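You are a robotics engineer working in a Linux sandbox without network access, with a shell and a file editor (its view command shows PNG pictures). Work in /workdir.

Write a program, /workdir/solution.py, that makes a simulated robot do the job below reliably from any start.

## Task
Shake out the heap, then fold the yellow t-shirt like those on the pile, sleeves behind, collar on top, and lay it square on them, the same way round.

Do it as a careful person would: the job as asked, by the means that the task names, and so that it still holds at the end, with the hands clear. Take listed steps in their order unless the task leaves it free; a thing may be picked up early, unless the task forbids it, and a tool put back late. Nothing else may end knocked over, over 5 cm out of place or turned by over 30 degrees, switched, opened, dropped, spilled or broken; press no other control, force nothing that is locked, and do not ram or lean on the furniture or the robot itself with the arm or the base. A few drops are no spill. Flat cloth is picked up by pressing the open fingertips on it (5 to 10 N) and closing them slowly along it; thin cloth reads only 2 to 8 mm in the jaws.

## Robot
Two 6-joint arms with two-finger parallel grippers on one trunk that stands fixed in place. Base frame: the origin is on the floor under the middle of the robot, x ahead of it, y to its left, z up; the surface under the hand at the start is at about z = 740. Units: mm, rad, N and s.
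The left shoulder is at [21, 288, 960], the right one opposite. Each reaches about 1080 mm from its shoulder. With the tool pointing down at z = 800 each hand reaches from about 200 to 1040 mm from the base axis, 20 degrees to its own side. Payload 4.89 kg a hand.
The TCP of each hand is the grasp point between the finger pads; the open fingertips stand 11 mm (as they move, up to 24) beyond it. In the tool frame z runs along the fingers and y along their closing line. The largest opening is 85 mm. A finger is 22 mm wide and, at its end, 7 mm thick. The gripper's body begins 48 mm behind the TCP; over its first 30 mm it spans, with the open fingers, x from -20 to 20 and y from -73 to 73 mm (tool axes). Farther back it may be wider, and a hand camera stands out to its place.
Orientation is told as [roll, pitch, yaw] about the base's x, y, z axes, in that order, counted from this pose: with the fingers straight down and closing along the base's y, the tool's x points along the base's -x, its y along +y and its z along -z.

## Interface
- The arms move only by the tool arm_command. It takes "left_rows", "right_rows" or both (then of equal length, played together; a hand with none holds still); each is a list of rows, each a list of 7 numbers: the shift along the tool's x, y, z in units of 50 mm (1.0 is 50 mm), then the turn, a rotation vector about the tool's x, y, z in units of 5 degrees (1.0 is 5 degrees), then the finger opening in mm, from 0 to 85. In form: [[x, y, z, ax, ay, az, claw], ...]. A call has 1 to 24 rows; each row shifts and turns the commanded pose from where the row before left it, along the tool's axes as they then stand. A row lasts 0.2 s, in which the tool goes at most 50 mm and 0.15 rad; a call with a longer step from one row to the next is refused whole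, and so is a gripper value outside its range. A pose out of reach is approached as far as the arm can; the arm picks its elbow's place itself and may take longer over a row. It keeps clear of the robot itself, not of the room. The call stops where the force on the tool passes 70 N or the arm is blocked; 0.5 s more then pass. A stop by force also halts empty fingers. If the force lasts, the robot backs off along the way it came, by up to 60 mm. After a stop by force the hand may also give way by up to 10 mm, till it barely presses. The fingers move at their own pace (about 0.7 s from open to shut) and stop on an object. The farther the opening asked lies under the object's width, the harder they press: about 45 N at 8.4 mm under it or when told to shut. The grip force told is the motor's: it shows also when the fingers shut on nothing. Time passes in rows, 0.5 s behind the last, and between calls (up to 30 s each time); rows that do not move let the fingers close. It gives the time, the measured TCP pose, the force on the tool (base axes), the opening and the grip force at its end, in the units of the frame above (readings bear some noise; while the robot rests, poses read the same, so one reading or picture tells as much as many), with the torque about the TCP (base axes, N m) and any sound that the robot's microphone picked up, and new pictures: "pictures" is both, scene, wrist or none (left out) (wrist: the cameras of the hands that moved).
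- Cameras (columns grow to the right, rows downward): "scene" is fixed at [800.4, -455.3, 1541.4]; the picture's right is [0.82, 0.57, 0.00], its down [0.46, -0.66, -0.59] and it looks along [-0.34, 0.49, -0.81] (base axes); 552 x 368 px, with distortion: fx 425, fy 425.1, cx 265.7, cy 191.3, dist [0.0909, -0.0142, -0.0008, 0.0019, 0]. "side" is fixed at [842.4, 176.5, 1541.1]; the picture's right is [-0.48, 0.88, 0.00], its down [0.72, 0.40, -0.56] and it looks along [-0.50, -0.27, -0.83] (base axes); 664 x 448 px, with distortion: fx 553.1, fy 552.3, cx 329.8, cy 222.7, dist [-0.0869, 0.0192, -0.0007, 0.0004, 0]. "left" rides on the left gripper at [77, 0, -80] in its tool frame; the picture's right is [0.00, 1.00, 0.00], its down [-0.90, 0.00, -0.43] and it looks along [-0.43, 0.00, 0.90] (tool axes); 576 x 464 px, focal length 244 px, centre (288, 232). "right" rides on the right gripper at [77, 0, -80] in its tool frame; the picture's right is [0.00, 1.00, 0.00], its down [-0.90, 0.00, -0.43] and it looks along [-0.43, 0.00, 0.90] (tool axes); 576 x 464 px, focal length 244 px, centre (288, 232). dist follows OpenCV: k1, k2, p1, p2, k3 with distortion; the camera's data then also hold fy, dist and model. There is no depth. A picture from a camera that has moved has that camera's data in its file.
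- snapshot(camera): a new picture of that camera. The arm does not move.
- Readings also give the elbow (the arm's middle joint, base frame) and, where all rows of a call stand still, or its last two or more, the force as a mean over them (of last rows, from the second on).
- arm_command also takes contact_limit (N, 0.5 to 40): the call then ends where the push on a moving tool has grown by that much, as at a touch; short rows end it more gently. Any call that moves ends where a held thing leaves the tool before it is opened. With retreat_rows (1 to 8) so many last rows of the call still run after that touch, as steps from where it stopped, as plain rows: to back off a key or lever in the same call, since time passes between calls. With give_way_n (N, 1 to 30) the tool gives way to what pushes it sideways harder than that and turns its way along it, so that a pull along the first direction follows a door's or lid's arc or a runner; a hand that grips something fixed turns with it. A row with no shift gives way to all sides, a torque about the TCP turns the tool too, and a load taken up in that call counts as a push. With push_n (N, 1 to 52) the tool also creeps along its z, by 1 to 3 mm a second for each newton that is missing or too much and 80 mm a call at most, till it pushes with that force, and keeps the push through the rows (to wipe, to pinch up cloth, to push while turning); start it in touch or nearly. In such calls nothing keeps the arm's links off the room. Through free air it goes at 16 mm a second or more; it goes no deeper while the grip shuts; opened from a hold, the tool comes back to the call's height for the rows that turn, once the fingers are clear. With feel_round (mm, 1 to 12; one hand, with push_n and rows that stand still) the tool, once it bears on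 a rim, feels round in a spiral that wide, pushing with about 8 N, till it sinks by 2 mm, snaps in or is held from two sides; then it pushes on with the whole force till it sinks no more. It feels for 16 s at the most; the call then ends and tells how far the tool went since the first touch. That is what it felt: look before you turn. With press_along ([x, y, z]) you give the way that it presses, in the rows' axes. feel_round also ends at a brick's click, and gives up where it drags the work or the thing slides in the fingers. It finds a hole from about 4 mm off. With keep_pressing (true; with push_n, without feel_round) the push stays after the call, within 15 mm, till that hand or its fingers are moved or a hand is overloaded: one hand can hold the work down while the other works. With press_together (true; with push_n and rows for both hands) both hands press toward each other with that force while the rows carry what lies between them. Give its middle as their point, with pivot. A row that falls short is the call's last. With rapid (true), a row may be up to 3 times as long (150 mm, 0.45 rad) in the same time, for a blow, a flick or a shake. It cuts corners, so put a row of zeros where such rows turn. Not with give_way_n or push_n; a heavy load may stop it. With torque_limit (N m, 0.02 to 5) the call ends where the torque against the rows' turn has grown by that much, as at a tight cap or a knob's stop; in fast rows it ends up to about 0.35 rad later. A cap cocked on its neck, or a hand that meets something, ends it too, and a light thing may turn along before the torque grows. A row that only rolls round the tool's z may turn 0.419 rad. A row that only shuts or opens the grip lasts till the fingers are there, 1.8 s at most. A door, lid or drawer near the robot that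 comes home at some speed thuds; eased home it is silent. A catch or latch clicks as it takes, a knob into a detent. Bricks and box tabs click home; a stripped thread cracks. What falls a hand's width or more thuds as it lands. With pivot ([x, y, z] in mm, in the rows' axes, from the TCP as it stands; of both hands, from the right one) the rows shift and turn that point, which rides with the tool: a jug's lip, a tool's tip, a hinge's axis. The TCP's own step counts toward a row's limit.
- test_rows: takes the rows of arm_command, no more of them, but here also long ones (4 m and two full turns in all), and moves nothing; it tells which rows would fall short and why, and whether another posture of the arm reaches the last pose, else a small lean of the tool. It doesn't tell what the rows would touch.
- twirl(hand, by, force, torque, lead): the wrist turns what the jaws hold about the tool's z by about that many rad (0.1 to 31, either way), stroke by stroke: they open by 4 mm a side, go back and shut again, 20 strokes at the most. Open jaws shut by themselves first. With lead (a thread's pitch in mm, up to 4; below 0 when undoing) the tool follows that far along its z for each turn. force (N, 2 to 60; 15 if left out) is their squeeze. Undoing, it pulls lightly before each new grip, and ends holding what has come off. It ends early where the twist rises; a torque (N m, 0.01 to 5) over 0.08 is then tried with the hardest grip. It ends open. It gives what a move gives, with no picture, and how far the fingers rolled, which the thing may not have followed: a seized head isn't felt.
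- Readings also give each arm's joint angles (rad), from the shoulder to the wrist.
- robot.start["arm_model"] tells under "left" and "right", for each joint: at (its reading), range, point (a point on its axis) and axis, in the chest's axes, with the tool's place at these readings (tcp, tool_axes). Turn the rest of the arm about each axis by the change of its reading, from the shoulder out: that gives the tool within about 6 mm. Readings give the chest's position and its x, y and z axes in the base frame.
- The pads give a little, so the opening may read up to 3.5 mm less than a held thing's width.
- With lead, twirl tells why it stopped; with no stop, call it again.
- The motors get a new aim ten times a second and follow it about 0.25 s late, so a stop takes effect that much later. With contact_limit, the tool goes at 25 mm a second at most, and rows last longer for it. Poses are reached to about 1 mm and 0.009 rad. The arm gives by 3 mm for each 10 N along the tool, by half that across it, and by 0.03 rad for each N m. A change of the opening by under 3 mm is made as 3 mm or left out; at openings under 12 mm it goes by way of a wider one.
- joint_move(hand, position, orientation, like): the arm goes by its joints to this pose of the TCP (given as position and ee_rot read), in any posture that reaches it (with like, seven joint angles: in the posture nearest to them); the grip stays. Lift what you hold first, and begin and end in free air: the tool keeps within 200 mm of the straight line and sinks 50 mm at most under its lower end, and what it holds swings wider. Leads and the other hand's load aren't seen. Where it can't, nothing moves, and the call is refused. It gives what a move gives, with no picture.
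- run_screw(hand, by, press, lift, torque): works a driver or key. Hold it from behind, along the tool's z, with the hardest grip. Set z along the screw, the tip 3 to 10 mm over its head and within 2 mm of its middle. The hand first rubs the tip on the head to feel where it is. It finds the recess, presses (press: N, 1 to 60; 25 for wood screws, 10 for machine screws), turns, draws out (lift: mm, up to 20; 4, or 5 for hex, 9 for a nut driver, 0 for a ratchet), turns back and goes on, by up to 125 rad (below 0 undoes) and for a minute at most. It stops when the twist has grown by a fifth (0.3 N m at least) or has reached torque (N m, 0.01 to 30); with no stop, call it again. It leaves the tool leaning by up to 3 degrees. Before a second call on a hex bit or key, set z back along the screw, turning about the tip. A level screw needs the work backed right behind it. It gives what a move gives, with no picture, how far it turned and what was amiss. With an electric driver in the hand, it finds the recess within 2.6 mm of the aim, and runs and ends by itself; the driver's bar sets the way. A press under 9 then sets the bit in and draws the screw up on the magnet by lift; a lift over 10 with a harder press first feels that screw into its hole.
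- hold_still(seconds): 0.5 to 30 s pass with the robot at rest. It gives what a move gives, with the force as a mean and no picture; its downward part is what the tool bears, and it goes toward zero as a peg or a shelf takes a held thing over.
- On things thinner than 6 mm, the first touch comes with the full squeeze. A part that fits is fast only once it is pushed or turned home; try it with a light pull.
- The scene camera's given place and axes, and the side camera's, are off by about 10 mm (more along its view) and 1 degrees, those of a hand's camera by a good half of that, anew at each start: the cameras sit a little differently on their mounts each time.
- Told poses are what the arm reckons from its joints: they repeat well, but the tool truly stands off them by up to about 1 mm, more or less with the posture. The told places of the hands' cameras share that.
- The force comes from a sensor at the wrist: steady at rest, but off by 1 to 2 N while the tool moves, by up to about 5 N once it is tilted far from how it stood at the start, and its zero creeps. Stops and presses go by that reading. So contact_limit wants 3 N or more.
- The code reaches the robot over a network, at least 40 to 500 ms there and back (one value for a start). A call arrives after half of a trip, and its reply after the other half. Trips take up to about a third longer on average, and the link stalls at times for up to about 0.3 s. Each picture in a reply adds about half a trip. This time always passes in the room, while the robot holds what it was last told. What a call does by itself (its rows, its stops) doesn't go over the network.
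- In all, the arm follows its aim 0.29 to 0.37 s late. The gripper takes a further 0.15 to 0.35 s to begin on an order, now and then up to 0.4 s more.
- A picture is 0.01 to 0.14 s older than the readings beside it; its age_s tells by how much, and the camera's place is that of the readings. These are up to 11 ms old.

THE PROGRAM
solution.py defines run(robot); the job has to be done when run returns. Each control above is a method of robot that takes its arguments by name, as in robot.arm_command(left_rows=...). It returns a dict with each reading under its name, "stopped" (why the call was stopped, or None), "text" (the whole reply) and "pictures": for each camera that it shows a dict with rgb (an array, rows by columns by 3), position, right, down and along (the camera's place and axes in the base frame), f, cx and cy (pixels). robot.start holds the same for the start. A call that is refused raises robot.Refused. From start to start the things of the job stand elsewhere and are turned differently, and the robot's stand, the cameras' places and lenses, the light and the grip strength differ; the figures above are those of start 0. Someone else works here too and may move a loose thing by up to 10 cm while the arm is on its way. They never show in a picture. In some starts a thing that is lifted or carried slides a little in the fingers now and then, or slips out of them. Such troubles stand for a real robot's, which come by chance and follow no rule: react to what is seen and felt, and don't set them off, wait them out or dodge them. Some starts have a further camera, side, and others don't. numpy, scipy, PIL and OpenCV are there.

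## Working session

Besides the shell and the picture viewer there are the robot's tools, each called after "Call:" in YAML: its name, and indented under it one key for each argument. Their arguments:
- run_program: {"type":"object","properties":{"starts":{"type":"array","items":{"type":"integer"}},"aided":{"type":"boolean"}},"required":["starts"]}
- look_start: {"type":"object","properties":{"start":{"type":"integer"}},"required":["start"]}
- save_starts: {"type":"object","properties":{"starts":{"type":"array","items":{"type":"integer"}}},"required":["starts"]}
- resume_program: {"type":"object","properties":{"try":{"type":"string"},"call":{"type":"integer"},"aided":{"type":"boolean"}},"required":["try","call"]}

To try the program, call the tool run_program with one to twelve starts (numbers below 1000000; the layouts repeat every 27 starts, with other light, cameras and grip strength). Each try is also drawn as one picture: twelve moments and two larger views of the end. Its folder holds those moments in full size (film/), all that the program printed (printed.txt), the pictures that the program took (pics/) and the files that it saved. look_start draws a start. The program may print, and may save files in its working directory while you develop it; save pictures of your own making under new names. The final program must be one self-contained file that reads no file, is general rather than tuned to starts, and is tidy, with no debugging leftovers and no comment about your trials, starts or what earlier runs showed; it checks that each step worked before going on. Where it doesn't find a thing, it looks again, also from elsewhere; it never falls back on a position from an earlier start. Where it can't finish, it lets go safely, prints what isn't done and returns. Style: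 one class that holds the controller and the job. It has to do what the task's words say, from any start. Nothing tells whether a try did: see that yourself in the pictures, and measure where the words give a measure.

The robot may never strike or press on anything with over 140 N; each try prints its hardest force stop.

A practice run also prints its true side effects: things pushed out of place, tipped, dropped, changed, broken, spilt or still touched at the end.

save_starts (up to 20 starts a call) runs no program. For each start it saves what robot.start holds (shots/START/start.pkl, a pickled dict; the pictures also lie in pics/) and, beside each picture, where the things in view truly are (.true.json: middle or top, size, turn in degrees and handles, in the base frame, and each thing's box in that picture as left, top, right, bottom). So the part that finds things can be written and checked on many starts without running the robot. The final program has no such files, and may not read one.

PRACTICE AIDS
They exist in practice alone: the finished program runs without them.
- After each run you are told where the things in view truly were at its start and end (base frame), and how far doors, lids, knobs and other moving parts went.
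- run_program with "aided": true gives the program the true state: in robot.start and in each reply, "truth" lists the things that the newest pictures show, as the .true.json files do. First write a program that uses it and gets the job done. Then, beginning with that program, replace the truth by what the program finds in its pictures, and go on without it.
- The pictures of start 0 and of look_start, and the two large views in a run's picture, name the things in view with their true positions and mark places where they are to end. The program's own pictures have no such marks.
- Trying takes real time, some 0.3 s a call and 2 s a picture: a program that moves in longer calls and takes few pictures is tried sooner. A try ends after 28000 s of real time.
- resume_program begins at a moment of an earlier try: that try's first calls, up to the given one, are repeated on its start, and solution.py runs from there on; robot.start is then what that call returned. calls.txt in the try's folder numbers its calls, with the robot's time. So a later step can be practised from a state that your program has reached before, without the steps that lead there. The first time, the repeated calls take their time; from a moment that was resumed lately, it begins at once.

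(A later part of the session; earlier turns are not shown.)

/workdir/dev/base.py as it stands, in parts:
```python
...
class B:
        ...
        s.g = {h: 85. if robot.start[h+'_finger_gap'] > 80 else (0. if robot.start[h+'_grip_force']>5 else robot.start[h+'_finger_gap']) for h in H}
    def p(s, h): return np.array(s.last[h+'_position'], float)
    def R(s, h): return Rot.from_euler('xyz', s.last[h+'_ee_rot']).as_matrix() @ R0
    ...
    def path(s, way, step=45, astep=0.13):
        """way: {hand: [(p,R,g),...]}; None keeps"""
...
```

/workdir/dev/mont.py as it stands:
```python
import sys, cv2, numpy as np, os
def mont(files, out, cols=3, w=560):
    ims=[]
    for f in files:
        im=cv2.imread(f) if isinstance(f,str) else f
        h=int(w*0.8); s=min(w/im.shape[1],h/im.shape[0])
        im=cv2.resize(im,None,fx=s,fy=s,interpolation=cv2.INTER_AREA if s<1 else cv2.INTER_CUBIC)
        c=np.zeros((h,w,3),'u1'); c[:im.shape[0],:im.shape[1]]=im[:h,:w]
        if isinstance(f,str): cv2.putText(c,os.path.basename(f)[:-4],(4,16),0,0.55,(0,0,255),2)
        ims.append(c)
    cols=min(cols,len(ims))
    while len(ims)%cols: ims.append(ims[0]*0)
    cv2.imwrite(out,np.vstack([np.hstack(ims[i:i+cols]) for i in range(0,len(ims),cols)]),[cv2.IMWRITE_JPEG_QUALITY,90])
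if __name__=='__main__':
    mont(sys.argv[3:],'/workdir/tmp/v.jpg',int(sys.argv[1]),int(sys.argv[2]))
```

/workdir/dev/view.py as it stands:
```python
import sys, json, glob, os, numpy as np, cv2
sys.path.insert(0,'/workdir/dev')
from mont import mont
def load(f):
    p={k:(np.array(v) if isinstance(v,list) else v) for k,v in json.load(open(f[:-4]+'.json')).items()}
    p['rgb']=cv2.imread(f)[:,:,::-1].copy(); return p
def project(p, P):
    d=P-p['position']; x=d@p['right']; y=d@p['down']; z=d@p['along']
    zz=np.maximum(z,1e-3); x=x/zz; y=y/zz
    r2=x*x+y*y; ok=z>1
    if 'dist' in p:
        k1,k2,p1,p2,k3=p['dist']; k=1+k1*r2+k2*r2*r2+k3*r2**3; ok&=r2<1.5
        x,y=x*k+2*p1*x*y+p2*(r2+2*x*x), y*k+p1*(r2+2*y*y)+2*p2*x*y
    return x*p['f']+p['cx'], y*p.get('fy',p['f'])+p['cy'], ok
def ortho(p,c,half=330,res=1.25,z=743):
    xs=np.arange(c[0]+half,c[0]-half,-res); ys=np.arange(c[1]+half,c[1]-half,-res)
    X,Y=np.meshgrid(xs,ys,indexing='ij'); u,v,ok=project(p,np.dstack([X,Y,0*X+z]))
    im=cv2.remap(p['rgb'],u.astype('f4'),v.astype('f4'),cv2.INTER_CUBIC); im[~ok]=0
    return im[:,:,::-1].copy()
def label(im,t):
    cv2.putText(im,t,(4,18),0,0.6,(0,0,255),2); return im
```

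Call:
run_program:
  starts: [0,2,6,8,9,13,16,19,21,22,24,26]
  aided: true

```text
start 0: the program ran to its end; ended at 38 s after 10 calls; force stops 0; side effects: none; picture: runs/009_start0/film.png
truly, at the start (base frame, mm): yellow tie-dyed t-shirt middle [654.0, -61.0, 774.0], its own corners (two of the hem, then the upper outer ends) [[732.0, -80.0, 742.0], [661.0, -67.0, 741.0], [642.0, 48.0, 741.0], [680.0, -151.0, 741.0]], the middle of its top edge [580.0, -8.0, 748.0], 20% lying open; folded blue t-shirt middle [402.0, -516.0, 771.0], turned -105.0 degrees; folded pink t-shirt middle [407.0, -520.0, 750.0], turned -106.0 degrees
truly, at the end (base frame, mm): yellow tie-dyed t-shirt middle [654.0, -61.0, 774.0], its own corners (two of the hem, then the upper outer ends) [[732.0, -80.0, 742.0], [661.0, -67.0, 741.0], [642.0, 48.0, 741.0], [680.0, -151.0, 741.0]], the middle of its top edge [580.0, -8.0, 748.0], 20% lying open; folded blue t-shirt middle [402.0, -516.0, 771.0], turned -105.0 degrees; folded pink t-shirt middle [407.0, -520.0, 750.0], turned -106.0 degrees

start 2: the program ran to its end; ended at 25 s after 7 calls; force stops 0; side effects: none; picture: runs/009_start2/film.png
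truly, at the start (base frame, mm): yellow tie-dyed t-shirt middle [561.0, 484.0, 774.0], its own corners (two of the hem, then the upper outer ends) [[552.0, 564.0, 742.0], [564.0, 492.0, 741.0], [464.0, 434.0, 741.0], [636.0, 539.0, 741.0]], the middle of its top edge [538.0, 396.0, 748.0], 20% lying open
truly, at the end (base frame, mm): yellow tie-dyed t-shirt middle [561.0, 484.0, 774.0], its own corners (two of the hem, then the upper outer ends) [[552.0, 564.0, 742.0], [564.0, 492.0, 741.0], [464.0, 434.0, 741.0], [636.0, 539.0, 741.0]], the middle of its top edge [538.0, 396.0, 748.0], 20% lying open

start 6: the program ran to its end; ended at 28 s after 7 calls; force stops 0; side effects: none; picture: runs/009_start6/film.png
truly, at the start (base frame, mm): yellow tie-dyed t-shirt middle [767.0, 39.0, 774.0], its own corners (two of the hem, then the upper outer ends) [[811.0, 106.0, 742.0], [774.0, 43.0, 741.0], [660.0, 64.0, 741.0], [860.0, 33.0, 741.0]], the middle of its top edge [692.0, -13.0, 748.0], 20% lying open
truly, at the end (base frame, mm): yellow tie-dyed t-shirt middle [767.0, 39.0, 774.0], its own corners (two of the hem, then the upper outer ends) [[811.0, 106.0, 742.0], [774.0, 43.0, 741.0], [660.0, 64.0, 741.0], [860.0, 33.0, 741.0]], the middle of its top edge [692.0, -13.0, 748.0], 20% lying open

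start 8: the program ran to its end; ended at 40 s after 10 calls; force stops 0; side effects: none; picture: runs/009_start8/film.png
truly, at the start (base frame, mm): yellow tie-dyed t-shirt middle [692.0, 108.0, 774.0], its own corners (two of the hem, then the upper outer ends) [[714.0, 185.0, 742.0], [698.0, 115.0, 741.0], [583.0, 98.0, 741.0], [783.0, 132.0, 741.0]], the middle of its top edge [638.0, 35.0, 748.0], 20% lying open; folded blue t-shirt middle [812.0, -353.0, 771.0], turned -13.0 degrees; folded pink t-shirt middle [815.0, -350.0, 750.0], turned -14.0 degrees
truly, at the end (base frame, mm): yellow tie-dyed t-shirt middle [692.0, 108.0, 774.0], its own corners (two of the hem, then the upper outer ends) [[714.0, 185.0, 742.0], [698.0, 115.0, 741.0], [583.0, 98.0, 741.0], [783.0, 132.0, 741.0]], the middle of its top edge [638.0, 35.0, 748.0], 20% lying open; folded blue t-shirt middle [812.0, -353.0, 771.0], turned -13.0 degrees; folded pink t-shirt middle [815.0, -350.0, 750.0], turned -14.0 degrees

start 9: the program ran to its end; ended at 24 s after 7 calls; force stops 0; side effects: none; picture: runs/009_start9/film.png
truly, at the start (base frame, mm): yellow tie-dyed t-shirt middle [484.0, 485.0, 774.0], its own corners (two of the hem, then the upper outer ends) [[493.0, 565.0, 742.0], [489.0, 492.0, 741.0], [378.0, 458.0, 741.0], [570.0, 523.0, 741.0]], the middle of its top edge [443.0, 404.0, 748.0], 20% lying open
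truly, at the end (base frame, mm): yellow tie-dyed t-shirt middle [484.0, 485.0, 774.0], its own corners (two of the hem, then the upper outer ends) [[493.0, 565.0, 742.0], [489.0, 492.0, 741.0], [378.0, 458.0, 741.0], [570.0, 523.0, 741.0]], the middle of its top edge [443.0, 404.0, 748.0], 20% lying open

start 13: the program ran to its end; ended at 37 s after 10 calls; force stops 0; side effects: none; picture: runs/009_start13/film.png
truly, at the start (base frame, mm): yellow tie-dyed t-shirt middle [526.0, 395.0, 774.0], its own corners (two of the hem, then the upper outer ends) [[607.0, 391.0, 742.0], [534.0, 390.0, 741.0], [492.0, 499.0, 741.0], [570.0, 312.0, 741.0]], the middle of its top edge [443.0, 431.0, 748.0], 20% lying open; folded blue t-shirt middle [345.0, -94.0, 771.0], turned -85.0 degrees; folded pink t-shirt middle [354.0, -89.0, 750.0], turned -86.0 degrees
truly, at the end (base frame, mm): yellow tie-dyed t-shirt middle [526.0, 395.0, 774.0], its own corners (two of the hem, then the upper outer ends) [[607.0, 391.0, 742.0], [534.0, 390.0, 741.0], [492.0, 499.0, 741.0], [570.0, 312.0, 741.0]], the middle of its top edge [443.0, 431.0, 748.0], 20% lying open; folded blue t-shirt middle [345.0, -94.0, 771.0], turned -85.0 degrees; folded pink t-shirt middle [354.0, -89.0, 750.0], turned -86.0 degrees

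start 16: the program ran to its end; ended at 24 s after 7 calls; force stops 0; side effects: none; picture: runs/009_start16/film.png
truly, at the start (base frame, mm): yellow tie-dyed t-shirt middle [760.0, 108.0, 774.0], its own corners (two of the hem, then the upper outer ends) [[808.0, 172.0, 742.0], [768.0, 111.0, 741.0], [655.0, 138.0, 741.0], [853.0, 97.0, 741.0]], the middle of its top edge [683.0, 59.0, 748.0], 20% lying open
truly, at the end (base frame, mm): yellow tie-dyed t-shirt middle [760.0, 108.0, 774.0], its own corners (two of the hem, then the upper outer ends) [[808.0, 172.0, 742.0], [768.0, 111.0, 741.0], [655.0, 138.0, 741.0], [853.0, 97.0, 741.0]], the middle of its top edge [683.0, 59.0, 748.0], 20% lying open

start 19: the program ran to its end; ended at 25 s after 7 calls; force stops 0; side effects: none; picture: runs/009_start19/film.png
truly, at the start (base frame, mm): yellow tie-dyed t-shirt middle [815.0, -88.0, 774.0], its own corners (two of the hem, then the upper outer ends) [[882.0, -43.0, 742.0], [824.0, -87.0, 741.0], [726.0, -24.0, 741.0], [899.0, -129.0, 741.0]], the middle of its top edge [726.0, -108.0, 748.0], 20% lying open
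truly, at the end (base frame, mm): yellow tie-dyed t-shirt middle [815.0, -88.0, 774.0], its own corners (two of the hem, then the upper outer ends) [[882.0, -43.0, 742.0], [824.0, -87.0, 741.0], [726.0, -24.0, 741.0], [899.0, -129.0, 741.0]], the middle of its top edge [726.0, -108.0, 748.0], 20% lying open

start 21: the program ran to its end; ended at 35 s after 10 calls; force stops 0; side effects: none; picture: runs/009_start21/film.png
truly, at the start (base frame, mm): yellow tie-dyed t-shirt middle [510.0, 443.0, 774.0], its own corners (two of the hem, then the upper outer ends) [[476.0, 515.0, 742.0], [510.0, 452.0, 741.0], [434.0, 364.0, 741.0], [563.0, 520.0, 741.0]], the middle of its top edge [517.0, 352.0, 748.0], 20% lying open
truly, at the end (base frame, mm): yellow tie-dyed t-shirt middle [510.0, 443.0, 774.0], its own corners (two of the hem, then the upper outer ends) [[476.0, 515.0, 742.0], [510.0, 452.0, 741.0], [434.0, 364.0, 741.0], [563.0, 520.0, 741.0]], the middle of its top edge [517.0, 352.0, 748.0], 20% lying open; folded blue t-shirt middle [937.0, 304.0, 771.0], turned 15.0 degrees; folded pink t-shirt middle [930.0, 311.0, 750.0], turned 14.0 degrees

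start 22: the program ran to its end; ended at 36 s after 10 calls; force stops 0; side effects: none; picture: runs/009_start22/film.png
truly, at the start (base frame, mm): yellow tie-dyed t-shirt middle [648.0, 6.0, 774.0], its own corners (two of the hem, then the upper outer ends) [[718.0, 47.0, 742.0], [657.0, 7.0, 741.0], [563.0, 75.0, 741.0], [730.0, -39.0, 741.0]], the middle of its top edge [559.0, -9.0, 748.0], 20% lying open
truly, at the end (base frame, mm): yellow tie-dyed t-shirt middle [648.0, 6.0, 774.0], its own corners (two of the hem, then the upper outer ends) [[718.0, 47.0, 742.0], [657.0, 7.0, 741.0], [563.0, 75.0, 741.0], [730.0, -39.0, 741.0]], the middle of its top edge [559.0, -9.0, 748.0], 20% lying open; folded blue t-shirt middle [884.0, -417.0, 771.0], turned -68.0 degrees; folded pink t-shirt middle [886.0, -413.0, 750.0], turned -69.0 degrees

start 24: the program ran to its end; ended at 34 s after 10 calls; force stops 0; side effects: none; picture: runs/009_start24/film.png
truly, at the start (base frame, mm): yellow tie-dyed t-shirt middle [757.0, -83.0, 774.0], its own corners (two of the hem, then the upper outer ends) [[827.0, -42.0, 742.0], [766.0, -82.0, 741.0], [672.0, -13.0, 741.0], [838.0, -129.0, 741.0]], the middle of its top edge [667.0, -97.0, 748.0], 20% lying open; folded blue t-shirt middle [536.0, -553.0, 771.0], turned -95.0 degrees; folded pink t-shirt middle [543.0, -557.0, 750.0], turned -96.0 degrees
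truly, at the end (base frame, mm): yellow tie-dyed t-shirt middle [757.0, -83.0, 774.0], its own corners (two of the hem, then the upper outer ends) [[827.0, -42.0, 742.0], [766.0, -82.0, 741.0], [672.0, -13.0, 741.0], [838.0, -129.0, 741.0]], the middle of its top edge [667.0, -97.0, 748.0], 20% lying open; folded blue t-shirt middle [536.0, -553.0, 771.0], turned -95.0 degrees; folded pink t-shirt middle [543.0, -557.0, 750.0], turned -96.0 degrees

start 26: the program ran to its end; ended at 36 s after 10 calls; force stops 0; side effects: none; picture: runs/009_start26/film.png
truly, at the start (base frame, mm): yellow tie-dyed t-shirt middle [811.0, -11.0, 774.0], its own corners (two of the hem, then the upper outer ends) [[887.0, -36.0, 742.0], [817.0, -18.0, 741.0], [805.0, 98.0, 741.0], [830.0, -103.0, 741.0]], the middle of its top edge [740.0, 45.0, 748.0], 20% lying open
truly, at the end (base frame, mm): yellow tie-dyed t-shirt middle [811.0, -11.0, 774.0], its own corners (two of the hem, then the upper outer ends) [[887.0, -36.0, 742.0], [817.0, -18.0, 741.0], [805.0, 98.0, 741.0], [830.0, -103.0, 741.0]], the middle of its top edge [740.0, 45.0, 748.0], 20% lying open; folded blue t-shirt middle [587.0, -581.0, 771.0], turned -76.0 degrees; folded pink t-shirt middle [594.0, -573.0, 750.0], turned -77.0 degrees
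```

```bash
cd /workdir; grep -l reach runs/009*/log.txt; python3 - <<'E'
import sys,pickle; sys.path.insert(0,'dev')
from view import *
ims=[]
for s in (8,21):
    v,seen=pickle.load(open(f'runs/009_start{s}/data.pkl','rb'))
    ims+=[x[1]['rgb'][:,:,::-1].copy() for x in v[2:]]
mont(ims,'tmp/v.jpg',6,300)
E
```

```text
(no output)
```

View /workdir/tmp/v.jpg

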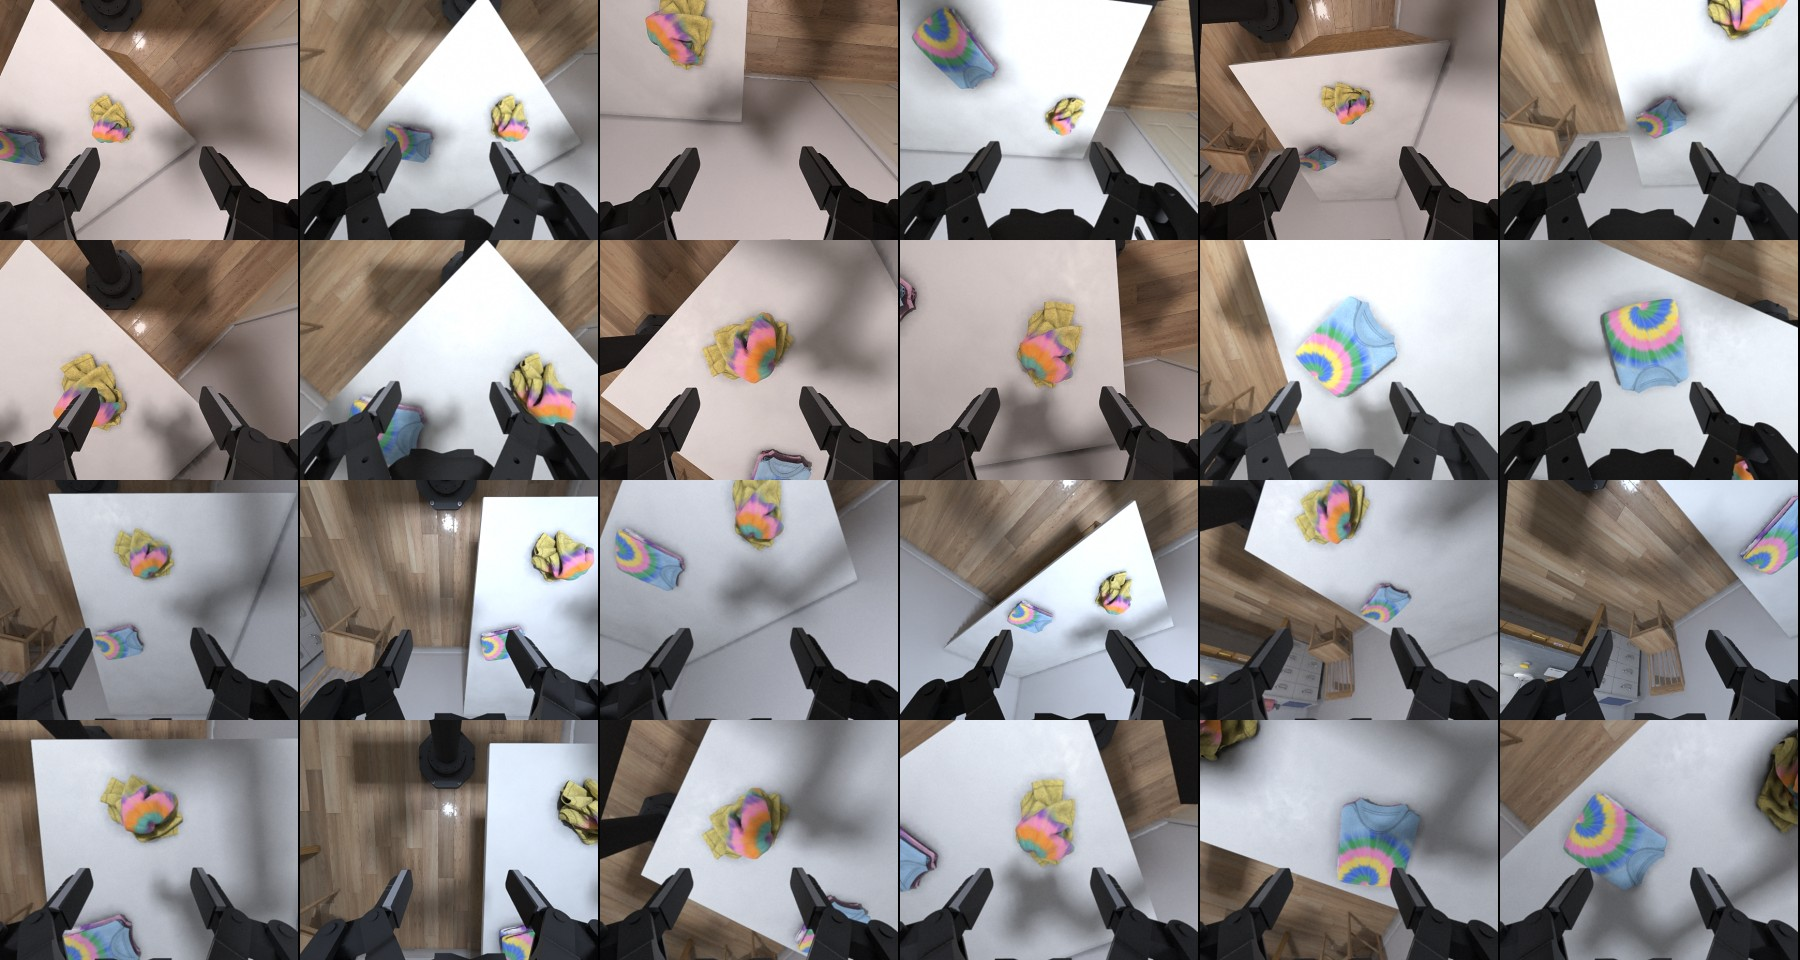

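```bash
cd /workdir; cat > dev/cal.py <<'E'
import sys,pickle,glob,time,itertools; sys.path.insert(0,'/workdir/dev')
import numpy as np, cv2
from scipy.optimize import least_squares
from scipy.spatial.transform import Rotation
from mont import mont
FING=np.array([(0,345),(95,335),(150,268),(225,268),(235,330),(215,420),(361,420),(341,330),(351,268),(426,268),(481,335),(576,345),(576,464),(0,464)])
def clear(rgb):
    m=np.full(rgb.shape[:2],255,'u1'); cv2.fillPoly(m,[FING],0); return m
def calibrate(views):
    sift=cv2.SIFT_create(500,contrastThreshold=0.015); F=[]
    for h,p in views:
        k,d=sift.detectAndCompute(cv2.cvtColor(p['rgb'],cv2.COLOR_RGB2GRAY),clear(p['rgb']))
        xy=np.array([q.pt for q in k])+OFF; r=np.c_[(xy-[p['cx'],p['cy']])/p['f'],np.ones(len(xy))]
        F.append((r/np.linalg.norm(r,axis=1)[:,None],d))
    M=[]
    for i,j in itertools.combinations(range(len(views)),2):
        for a,b in cv2.BFMatcher().knnMatch(F[i][1],F[j][1],2):
            if a.distance<0.72*b.distance: M.append((i,j,*F[i][0][a.queryIdx],*F[j][0][a.trainIdx]))
    M=np.array(M); I,J=M[:,0].astype(int),M[:,1].astype(int)
    side=np.array([h=='right' for h,p in views],int); P=np.array([p['position'] for h,p in views]); A=np.array([np.c_[p['right'],p['down'],p['along']] for h,p in views])
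    def err(x):
        x=x.reshape(2,6)[side]; p=P+np.einsum('nij,nj->ni',A,x[:,:3]*5); R=A@Rotation.from_rotvec(x[:,3:]*0.008).as_matrix()
        a=np.einsum('nij,nj->ni',R[I],M[:,2:5]); b=np.einsum('nij,nj->ni',R[J],M[:,5:]); B=p[J]-p[I]
        return 244*(B*np.cross(a,b)).sum(1)/np.sqrt((np.cross(B,a)**2+np.cross(B,b)**2).sum(1))
    x=np.zeros(12)
    for lim,sc in ((14,2),(3,0.7),(1.5,0.5)):
        keep=np.abs(err(x))<lim
        s=least_squares(lambda x: np.r_[err(x)[keep],0.5*x],x,loss='cauchy',f_scale=sc); x=s.x
    sd=np.sqrt(np.diag(np.linalg.inv(s.jac.T@s.jac)))*0.45
    return x.reshape(2,6)*[5,5,5,.008,.008,.008],keep.sum(),np.median(np.abs(err(x)[keep])),sd.reshape(2,6)*[5,5,5,.46,.46,.46]
def fixed(p,x):
    A=np.c_[p['right'],p['down'],p['along']]; R=A@Rotation.from_rotvec(x[3:]).as_matrix()
    return dict(p,position=p['position']+A@x[:3],right=R[:,0],down=R[:,1],along=R[:,2])
OFF=0.25
if __name__=='__main__':
    np.set_printoptions(precision=1,suppress=True,linewidth=200)
    for f in sorted(glob.glob('runs/009_*/data.pkl')):
        v,seen=pickle.load(open(f,'rb')); v=[x[:2] for x in v]; t=time.time()
        x,n,e,sd=calibrate(v[:10]); t=time.time()-t
        x2,n2,e2,sd2=calibrate(v)
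        k=[1,1,1,57.3,57.3,57.3]
        print(f[9:16],n,n2,round(e,2),round(t,1),(x*k).ravel(),'|',((x2-x)*k).ravel(),'sd',sd[:,:3].ravel())
        pickle.dump(([(h,fixed(p,x2[int(h=='right')])) for h,p in v],seen),open(f.replace('data','cal'),'wb'))
E
python3 dev/cal.py
```

```text
start0/ 505 649 0.15 1.3 [-4.9 -3.6 -1.6  0.3 -0.1  0.9  5.  -0.5  3.1  0.4 -0.1 -0.1] | [-0.1  0.3  0.1  0.   0.  -0.  -1.7 -0.3  1.3 -0.   0.1  0. ] sd [0.4 0.8 0.6 0.2 0.9 0.8]
start13 328 601 0.24 0.9 [ 1.1 -5.2  2.6 -0.5  0.3 -0.1 -1.6  0.9 -2.4 -0.2  0.4 -0.2] | [ 1.2 -0.1  0.1 -0.1 -0.  -0.1 -0.7 -0.8 -0.2 -0.1  0.  -0. ] sd [0.4 0.7 0.9 0.6 1.1 1.4]
start16 461 494 0.21 1.2 [-6.7 -1.6  0.1 -0.4  0.1 -0.1 -3.3  7.  -8.   0.3  0.5 -0.5] | [-0.5 -0.5 -0.4 -0.   0.   0.   0.1  0.4 -0.  -0.  -0.  -0.1] sd [0.5 0.8 0.7 0.4 0.9 1.1]
start19 414 489 0.17 0.8 [-1.7  0.   2.  -0.1 -0.3  0.4 -3.4 -1.5  4.2 -0.6  0.4  0.3] | [ 0.4 -1.3  0.5 -0.1 -0.  -0.   2.   0.5 -0.6 -0.  -0.1 -0.1] sd [0.6 1.  0.7 0.3 0.4 0.9]
start2/ 476 756 0.16 1.3 [ 2.4  2.7  5.3 -0.  -0.1  0.8  6.3 -2.4  6.7 -0.2  0.1  0.2] | [ 0.2 -0.1 -0.2 -0.  -0.  -0.   0.4 -0.3 -0.4 -0.  -0.   0. ] sd [0.5 0.5 0.6 1.4 0.9 1.1]
start21 427 663 0.22 0.9 [ 6.6 -1.   7.3 -0.5  0.1  0.1 -7.5 -2.2  3.   0.  -0.3 -0.1] | [-0.4 -0.  -0.1  0.   0.   0.  -1.4 -0.8 -0.9 -0.   0.1  0. ] sd [0.6 0.4 0.6 1.3 1.3 1.3]
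start22 436 590 0.22 1.0 [-6.2 -2.1 11.   0.1  0.1 -0.2 -0.1 -4.4 -2.   0.3  0.  -0.1] | [ 0.2 -0.2 -0.6 -0.   0.  -0.  -0.4 -0.   0.   0.   0.   0.1] sd [0.6 0.7 0.7 0.3 0.8 0.7]
start24 638 849 0.16 1.1 [  5.7   7.4 -11.6   0.1   0.5  -0.   -4.8  -1.9  -2.3  -0.2   0.1  -0. ] | [-3.2 -3.7  4.  -0.   0.2  0.   1.1  0.3 -0.2  0.  -0.  -0.1] sd [0.4 0.7 0.7 0.5 0.8 0.6]
start26 406 619 0.18 1.8 [  1.4   7.4 -27.2   0.    0.1  -0.3  -0.4   2.2  -0.3   0.4  -0.8   0.4] | [-4.8 -2.7  2.4 -0.1  0.2  0.1 -0.6 -3.8  1.4 -0.1  0.   0.1] sd [0.4 0.9 1.1 0.8 1.7 1.2]
start6/ 700 758 0.14 1.5 [-1.3  1.2 -5.3 -0.5  0.1 -0.1  6.4 -1.7  7.  -0.7 -0.2  1.1] | [-0.1  0.  -0.3 -0.   0.  -0.  -0.5  0.6 -0.2  0.   0.   0. ] sd [0.5 0.7 0.7 0.8 1.2 1. ]
start8/ 550 733 0.18 1.0 [ 0.3  1.   9.3  0.5 -0.3  0.7  3.7  1.9 -4.2  0.3  0.1 -0.6] | [ 0.2  0.5  0.1  0.   0.  -0.  -0.7  0.3 -0.2  0.1  0.   0.1] sd [0.4 0.6 0.6 0.4 0.8 0.7]
start9/ 378 569 0.17 1.2 [-1.2 -3.8 -1.   0.   0.5  0.1  0.1 -1.5 -6.8 -0.1  0.3 -0.3] | [-0.8  0.7 -0.7  0.1  0.1  0.  -0.   0.   0.1 -0.   0.   0. ] sd [0.6 0.5 0.6 0.4 0.4 0.9]
```

```bash
cd /workdir; ls; ls dev runs | head -150
```

```text
dev
pics
runs
shots
solution.py
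start0
tmp
dev:
base.py
cal.py
e1.py
e2.py
e3.py
e4.py
e5.py
e6.py
kin.py
mont.py
view.py

runs:
002_start1
004_start0
005_start0
005_start1
005_start12
006_start0
006_start108
006_start135
006_start162
006_start189
006_start27
006_start54
006_start81
007_start0
007_start108
007_start135
007_start162
007_start189
007_start216
007_start243
007_start27
007_start270
007_start297
007_start54
007_start81
008_start31
008_start4
008_start58
008_start85
009_start0
009_start13
009_start16
009_start19
009_start2
009_start21
009_start22
009_start24
009_start26
009_start6
009_start8
009_start9
```

```bash
cd /workdir; cat dev/base.py; echo ------; cat dev/kin.py; echo ------; cat dev/cal.py; echo -----; cat dev/view.py; echo ----; cat dev/mont.py
```

```text
import time, pickle
import numpy as np, cv2
from scipy.spatial.transform import Rotation as Rot, Slerp
R0 = np.diag([-1., 1., -1.])
H = ('left', 'right')
def rot(yaw=0, tilt=0, tdir=0):
    """yaw deg about z; then the fingertips are tilted by tilt deg toward azimuth tdir"""
    a = np.radians(tdir)
    return Rot.from_rotvec(np.radians(tilt)*np.array([np.sin(a), -np.cos(a), 0])).as_matrix() @ Rot.from_euler('z', yaw, degrees=True).as_matrix() @ R0
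class B:
    def __init__(s, robot):
        s.r = robot; s.last = robot.start; s.t0 = time.time(); s.n = 0; s.f = open('log.txt','w')
        s.g = {h: 85. if robot.start[h+'_finger_gap'] > 80 else (0. if robot.start[h+'_grip_force']>5 else robot.start[h+'_finger_gap']) for h in H}
    def p(s, h): return np.array(s.last[h+'_position'], float)
    def R(s, h): return Rot.from_euler('xyz', s.last[h+'_ee_rot']).as_matrix() @ R0
    def call(s, **k):
        t = time.time()
        r = s.r.arm_command(**k); s.last = r; s.n += 1
        print(f"#{s.n} t={r['time_s']:.1f} real={time.time()-t:.1f}", *[f"{h[0]} {r[h+'_position']} g={r[h+'_finger_gap']} F={r[h+'_wrist_force']}" for h in H if h+'_rows' in k], r['stopped'] or '', flush=True, file=s.f)
        extra=[l for l in r['text'].split('\n') if not l.startswith(('left','right','time_s','chest','pictures','stopped')) or 'reach' in l]
        if extra: print('   ', extra, file=s.f)
        s.truth(r)
        return r
    def truth(s, r):
        for t in r.get('truth', []) or []:
            if isinstance(t, dict) and 'yellow' in t['name']: print('    T', np.array(t['own_corners']+[t['neck']]).astype(int).tolist(), t['top_z'], t['lies_open'], file=s.f, flush=True)
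    def rows(s, h, poses):
        p, R = s.p(h), s.R(h); out = []
        for q, Q, g in poses:
            out.append([*(R.T@(q-p)/50), *(np.degrees(Rot.from_matrix(R.T@Q).as_rotvec())/5), float(g)]); p, R = q, Q
        return [[float(x) for x in r] for r in out]
    def play(s, paths, pictures=None, **k):
        n = len(next(iter(paths.values())))
        for i in range(0, n, 24):
            kk = dict(k)
            if pictures and i+24 >= n: kk['pictures'] = pictures
            r = s.call(**{h+'_rows': s.rows(h, P[i:i+24]) for h, P in paths.items()}, **kk)
            for h, P in paths.items(): s.g[h] = P[min(i+24, n)-1][2]
            if r['stopped']: break
        return r
    def path(s, way, step=45, astep=0.13):
        """way: {hand: [(p,R,g),...]}; None keeps"""
        cur = {h: (s.p(h), s.R(h), s.g[h]) for h in way}; out = {h: [] for h in way}
        for i in range(len(next(iter(way.values())))):
            tg = {}
            for h in way:
                w = list(way[h][i])+[None]*3
                tg[h] = (cur[h][0] if w[0] is None else np.array(w[0], float), cur[h][1] if w[1] is None else w[1], cur[h][2] if w[2] is None else w[2])
            n = max(1, max(int(np.ceil(max(np.linalg.norm(tg[h][0]-cur[h][0])/step, Rot.from_matrix(cur[h][1].T@tg[h][1]).magnitude()/astep))) for h in way))
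            for h in way:
                v = Rot.from_matrix(cur[h][1].T@tg[h][1]).as_rotvec()
                for j in range(1, n+1):
                    out[h].append((cur[h][0]+(tg[h][0]-cur[h][0])*j/n, cur[h][1]@Rot.from_rotvec(v*j/n).as_matrix(), tg[h][2]))
            cur = tg
        return out
    def go(s, step=45, astep=0.13, left=None, right=None, **k):
        way = {h: w for h, w in (('left', left), ('right', right)) if w}
        return s.play(s.path(way, step, astep), **k)
    def grip(s, **g):
        return s.play({h: [(s.p(h), s.R(h), v)] for h, v in g.items()})
    def snap(s, *cams):
        out = {}
        for c in cams:
            t = time.time(); r = s.r.snapshot(camera=c); s.n += 1; out[c] = r['pictures'][c]
            print(f"#{s.n} snap {c} real={time.time()-t:.1f}", file=s.f); s.truth(r)
        return out
def tip(g):
    return 24-57*(1-np.sqrt(1-(max(g/2-5,0)/57)**2))*0.93
def tee(r):
    return [t for t in r['truth'] if 'yellow' in t['name']][0]
def wrap(a, lo=-90, per=180): return (a-lo) % per+lo
def az(v): return np.degrees(np.arctan2(v[1], v[0]))
def V(*a): return np.array(a, float)
def P3(p, z): return np.array([p[0], p[1], z], float)

def startno():
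    import os,re
    return int(re.search(r'start(\d+)', os.getcwd()).group(1))
def unit(v): return v/np.linalg.norm(v)
def pinch(b, G, Rs, g=40, hover=860, steps=(0,), push=7, pictures=None):
    b.go(**{h: [(P3(G[h], hover), Rs[h], g), (P3(G[h], 740+tip(g)+6),)] for h in G})
    b.play({h: [(b.p(h), b.R(h), x) for x in (g, g, g, *steps)] for h in G}, push_n=push, pictures=pictures)
def stretch(b, more=200, limit=3):
    d = unit(b.p('left')-b.p('right'))
    return b.go(step=5, **{h: [(b.p(h)+sg*d*min(more/2,115),)] for h, sg in zip(H, (1, -1))}, contact_limit=limit)
def both(b, offs, **k):
    return b.play({h: [(b.p(h)+V(*o), b.R(h), b.g[h]) for o in offs] for h in H}, **k)
UP = V(0,0,1)
def chain(h, p, R):
    sg = 1 if h == 'left' else -1
    base = V(60, 420*sg, 960); W = p-242*R[:, 2]; d = (W-base)[:2]; D = np.linalg.norm(d)
    a = np.arctan2(d[1], d[0])+sg*np.arcsin(min(134/D, 1))
    e = V(np.cos(a), np.sin(a), 0); ax = V(-e[1], e[0], 0)
    n = unit(np.cross(R[:, 2], ax)); w1 = W-100*n
    reach = np.hypot((w1-base)@e, w1[2]-960)
    q7 = np.arctan2(R[:, 1]@n, -R[:, 0]@n)
    return reach, q7
def lean(h, p, R, lim=795):
    base = V(60, 420 if h == 'left' else -420)
    a = np.radians(az(p[:2]-base))
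    for t in range(0, 70, 2):
        Q = Rot.from_rotvec(np.radians(t)*V(np.sin(a), -np.cos(a), 0)).as_matrix()@R
        if chain(h, p, Q)[0] < lim: return Q
    return Q
def tilt(R, t, d):
    a = np.radians(az(d))
    return Rot.from_rotvec(np.radians(t)*V(np.sin(a), -np.cos(a), 0)).as_matrix()@R
def at(xy, z, R, g=0):
    """TCP that puts the fingertips at xy, height z above the table"""
    return P3(xy, 740+z)-R[:, 2]*tip(g)
def perp(v): return V(-v[1], v[0])
------
import numpy as np
UP=np.array([0,0,1.])
TOOL=np.array([[0,0,-290,46],[0,0,-242,48],[0,0,-190,46],[0,0,-140,44],[0,0,-100,44],[0,35,-60,30],[0,-35,-60,30],[0,0,-25,32],[0,0,8,24],[77,0,-85,28],[-48,0,-100,26]],float)
def skeleton(h,p,R):
    sg=1 if h=='left' else -1
    base=np.array([60,420*sg,960.]); z=R[...,2]; W=p-242*z; d=W-base
    a=np.arctan2(d[:,1],d[:,0])+sg*np.arcsin(np.minimum(134/np.hypot(d[:,0],d[:,1]),1))
    e=np.stack([np.cos(a),np.sin(a),0*a],1); ax=np.cross(UP,e)
    n=np.cross(z,ax); n/=np.linalg.norm(n,axis=1)[:,None]
    w1=W-100*n; r=((w1-base)*e).sum(1); hz=w1[:,2]-960; D=np.hypot(r,hz)
    el=np.arctan2(hz,r)+np.arccos(np.clip((425**2+D*D-392**2)/(2*425*D),-1,1))
    E=base+425*(np.cos(el)[:,None]*e+np.sin(el)[:,None]*UP); o=sg*ax
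    F=w1+127*o; E2=E+7*o
    q7=np.arctan2((R[...,1]*n).sum(1),-(R[...,0]*n).sum(1))
    S=[p+R@t[:3] for t in TOOL]+[w1,w1-45*n,w1+63*o,F,F+35*o]+[F+(E2-F)*t for t in (.2,.4,.6,.8,1)]
    rad=np.r_[TOOL[:,3],48,46,46,50,48,45,45,45,50,60]
    U=[base+138*o+(E-base)*t for t in (0,.2,.4,.6,.8,1)]+[base+0*o,base-100*UP+0*o,base+70*o]
    return dict(D=D,r=r,hz=hz,q7=q7,S=np.stack(S,1),rad=rad,U=np.stack(U,1),urad=np.array([62,55,55,55,55,60,62,70,62]))
def gap(A,ra,B,rb):
    return (np.linalg.norm(A[:,:,None]-B[:,None],axis=-1)-ra[:,None]-rb).min((1,2))
------
import sys,pickle,glob,time,itertools; sys.path.insert(0,'/workdir/dev')
import numpy as np, cv2
from scipy.optimize import least_squares
from scipy.spatial.transform import Rotation
from mont import mont
FING=np.array([(0,345),(95,335),(150,268),(225,268),(235,330),(215,420),(361,420),(341,330),(351,268),(426,268),(481,335),(576,345),(576,464),(0,464)])
def clear(rgb):
    m=np.full(rgb.shape[:2],255,'u1'); cv2.fillPoly(m,[FING],0); return m
def calibrate(views):
    sift=cv2.SIFT_create(500,contrastThreshold=0.015); F=[]
    for h,p in views:
        k,d=sift.detectAndCompute(cv2.cvtColor(p['rgb'],cv2.COLOR_RGB2GRAY),clear(p['rgb']))
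        xy=np.array([q.pt for q in k])+OFF; r=np.c_[(xy-[p['cx'],p['cy']])/p['f'],np.ones(len(xy))]
        F.append((r/np.linalg.norm(r,axis=1)[:,None],d))
    M=[]
    for i,j in itertools.combinations(range(len(views)),2):
        for a,b in cv2.BFMatcher().knnMatch(F[i][1],F[j][1],2):
            if a.distance<0.72*b.distance: M.append((i,j,*F[i][0][a.queryIdx],*F[j][0][a.trainIdx]))
    M=np.array(M); I,J=M[:,0].astype(int),M[:,1].astype(int)
    side=np.array([h=='right' for h,p in views],int); P=np.array([p['position'] for h,p in views]); A=np.array([np.c_[p['right'],p['down'],p['along']] for h,p in views])
    def err(x):
        x=x.reshape(2,6)[side]; p=P+np.einsum('nij,nj->ni',A,x[:,:3]*5); R=A@Rotation.from_rotvec(x[:,3:]*0.008).as_matrix()
        a=np.einsum('nij,nj->ni',R[I],M[:,2:5]); b=np.einsum('nij,nj->ni',R[J],M[:,5:]); B=p[J]-p[I]
        return 244*(B*np.cross(a,b)).sum(1)/np.sqrt((np.cross(B,a)**2+np.cross(B,b)**2).sum(1))
    x=np.zeros(12)
    for lim,sc in ((14,2),(3,0.7),(1.5,0.5)):
        keep=np.abs(err(x))<lim
        s=least_squares(lambda x: np.r_[err(x)[keep],0.5*x],x,loss='cauchy',f_scale=sc); x=s.x
    sd=np.sqrt(np.diag(np.linalg.inv(s.jac.T@s.jac)))*0.45
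    return x.reshape(2,6)*[5,5,5,.008,.008,.008],keep.sum(),np.median(np.abs(err(x)[keep])),sd.reshape(2,6)*[5,5,5,.46,.46,.46]
def fixed(p,x):
    A=np.c_[p['right'],p['down'],p['along']]; R=A@Rotation.from_rotvec(x[3:]).as_matrix()
    return dict(p,position=p['position']+A@x[:3],right=R[:,0],down=R[:,1],along=R[:,2])
OFF=0.25
if __name__=='__main__':
    np.set_printoptions(precision=1,suppress=True,linewidth=200)
    for f in sorted(glob.glob('runs/009_*/data.pkl')):
        v,seen=pickle.load(open(f,'rb')); v=[x[:2] for x in v]; t=time.time()
        x,n,e,sd=calibrate(v[:10]); t=time.time()-t
        x2,n2,e2,sd2=calibrate(v)
        k=[1,1,1,57.3,57.3,57.3]
        print(f[9:16],n,n2,round(e,2),round(t,1),(x*k).ravel(),'|',((x2-x)*k).ravel(),'sd',sd[:,:3].ravel())
        pickle.dump(([(h,fixed(p,x2[int(h=='right')])) for h,p in v],seen),open(f.replace('data','cal'),'wb'))
-----
import sys, json, glob, os, numpy as np, cv2
sys.path.insert(0,'/workdir/dev')
from mont import mont
def load(f):
    p={k:(np.array(v) if isinstance(v,list) else v) for k,v in json.load(open(f[:-4]+'.json')).items()}
    p['rgb']=cv2.imread(f)[:,:,::-1].copy(); return p
def project(p, P):
    d=P-p['position']; x=d@p['right']; y=d@p['down']; z=d@p['along']
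    zz=np.maximum(z,1e-3); x=x/zz; y=y/zz
    r2=x*x+y*y; ok=z>1
    if 'dist' in p:
        k1,k2,p1,p2,k3=p['dist']; k=1+k1*r2+k2*r2*r2+k3*r2**3; ok&=r2<1.5
        x,y=x*k+2*p1*x*y+p2*(r2+2*x*x), y*k+p1*(r2+2*y*y)+2*p2*x*y
    return x*p['f']+p['cx'], y*p.get('fy',p['f'])+p['cy'], ok
def ortho(p,c,half=330,res=1.25,z=743):
    xs=np.arange(c[0]+half,c[0]-half,-res); ys=np.arange(c[1]+half,c[1]-half,-res)
    X,Y=np.meshgrid(xs,ys,indexing='ij'); u,v,ok=project(p,np.dstack([X,Y,0*X+z]))
    im=cv2.remap(p['rgb'],u.astype('f4'),v.astype('f4'),cv2.INTER_CUBIC); im[~ok]=0
    return im[:,:,::-1].copy()
def label(im,t):
    cv2.putText(im,t,(4,18),0,0.6,(0,0,255),2); return im
----
import sys, cv2, numpy as np, os
def mont(files, out, cols=3, w=560):
    ims=[]
    for f in files:
        im=cv2.imread(f) if isinstance(f,str) else f
        h=int(w*0.8); s=min(w/im.shape[1],h/im.shape[0])
        im=cv2.resize(im,None,fx=s,fy=s,interpolation=cv2.INTER_AREA if s<1 else cv2.INTER_CUBIC)
        c=np.zeros((h,w,3),'u1'); c[:im.shape[0],:im.shape[1]]=im[:h,:w]
        if isinstance(f,str): cv2.putText(c,os.path.basename(f)[:-4],(4,16),0,0.55,(0,0,255),2)
        ims.append(c)
    cols=min(cols,len(ims))
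    while len(ims)%cols: ims.append(ims[0]*0)
    cv2.imwrite(out,np.vstack([np.hstack(ims[i:i+cols]) for i in range(0,len(ims),cols)]),[cv2.IMWRITE_JPEG_QUALITY,90])
if __name__=='__main__':
    mont(sys.argv[3:],'/workdir/tmp/v.jpg',int(sys.argv[1]),int(sys.argv[2]))
```

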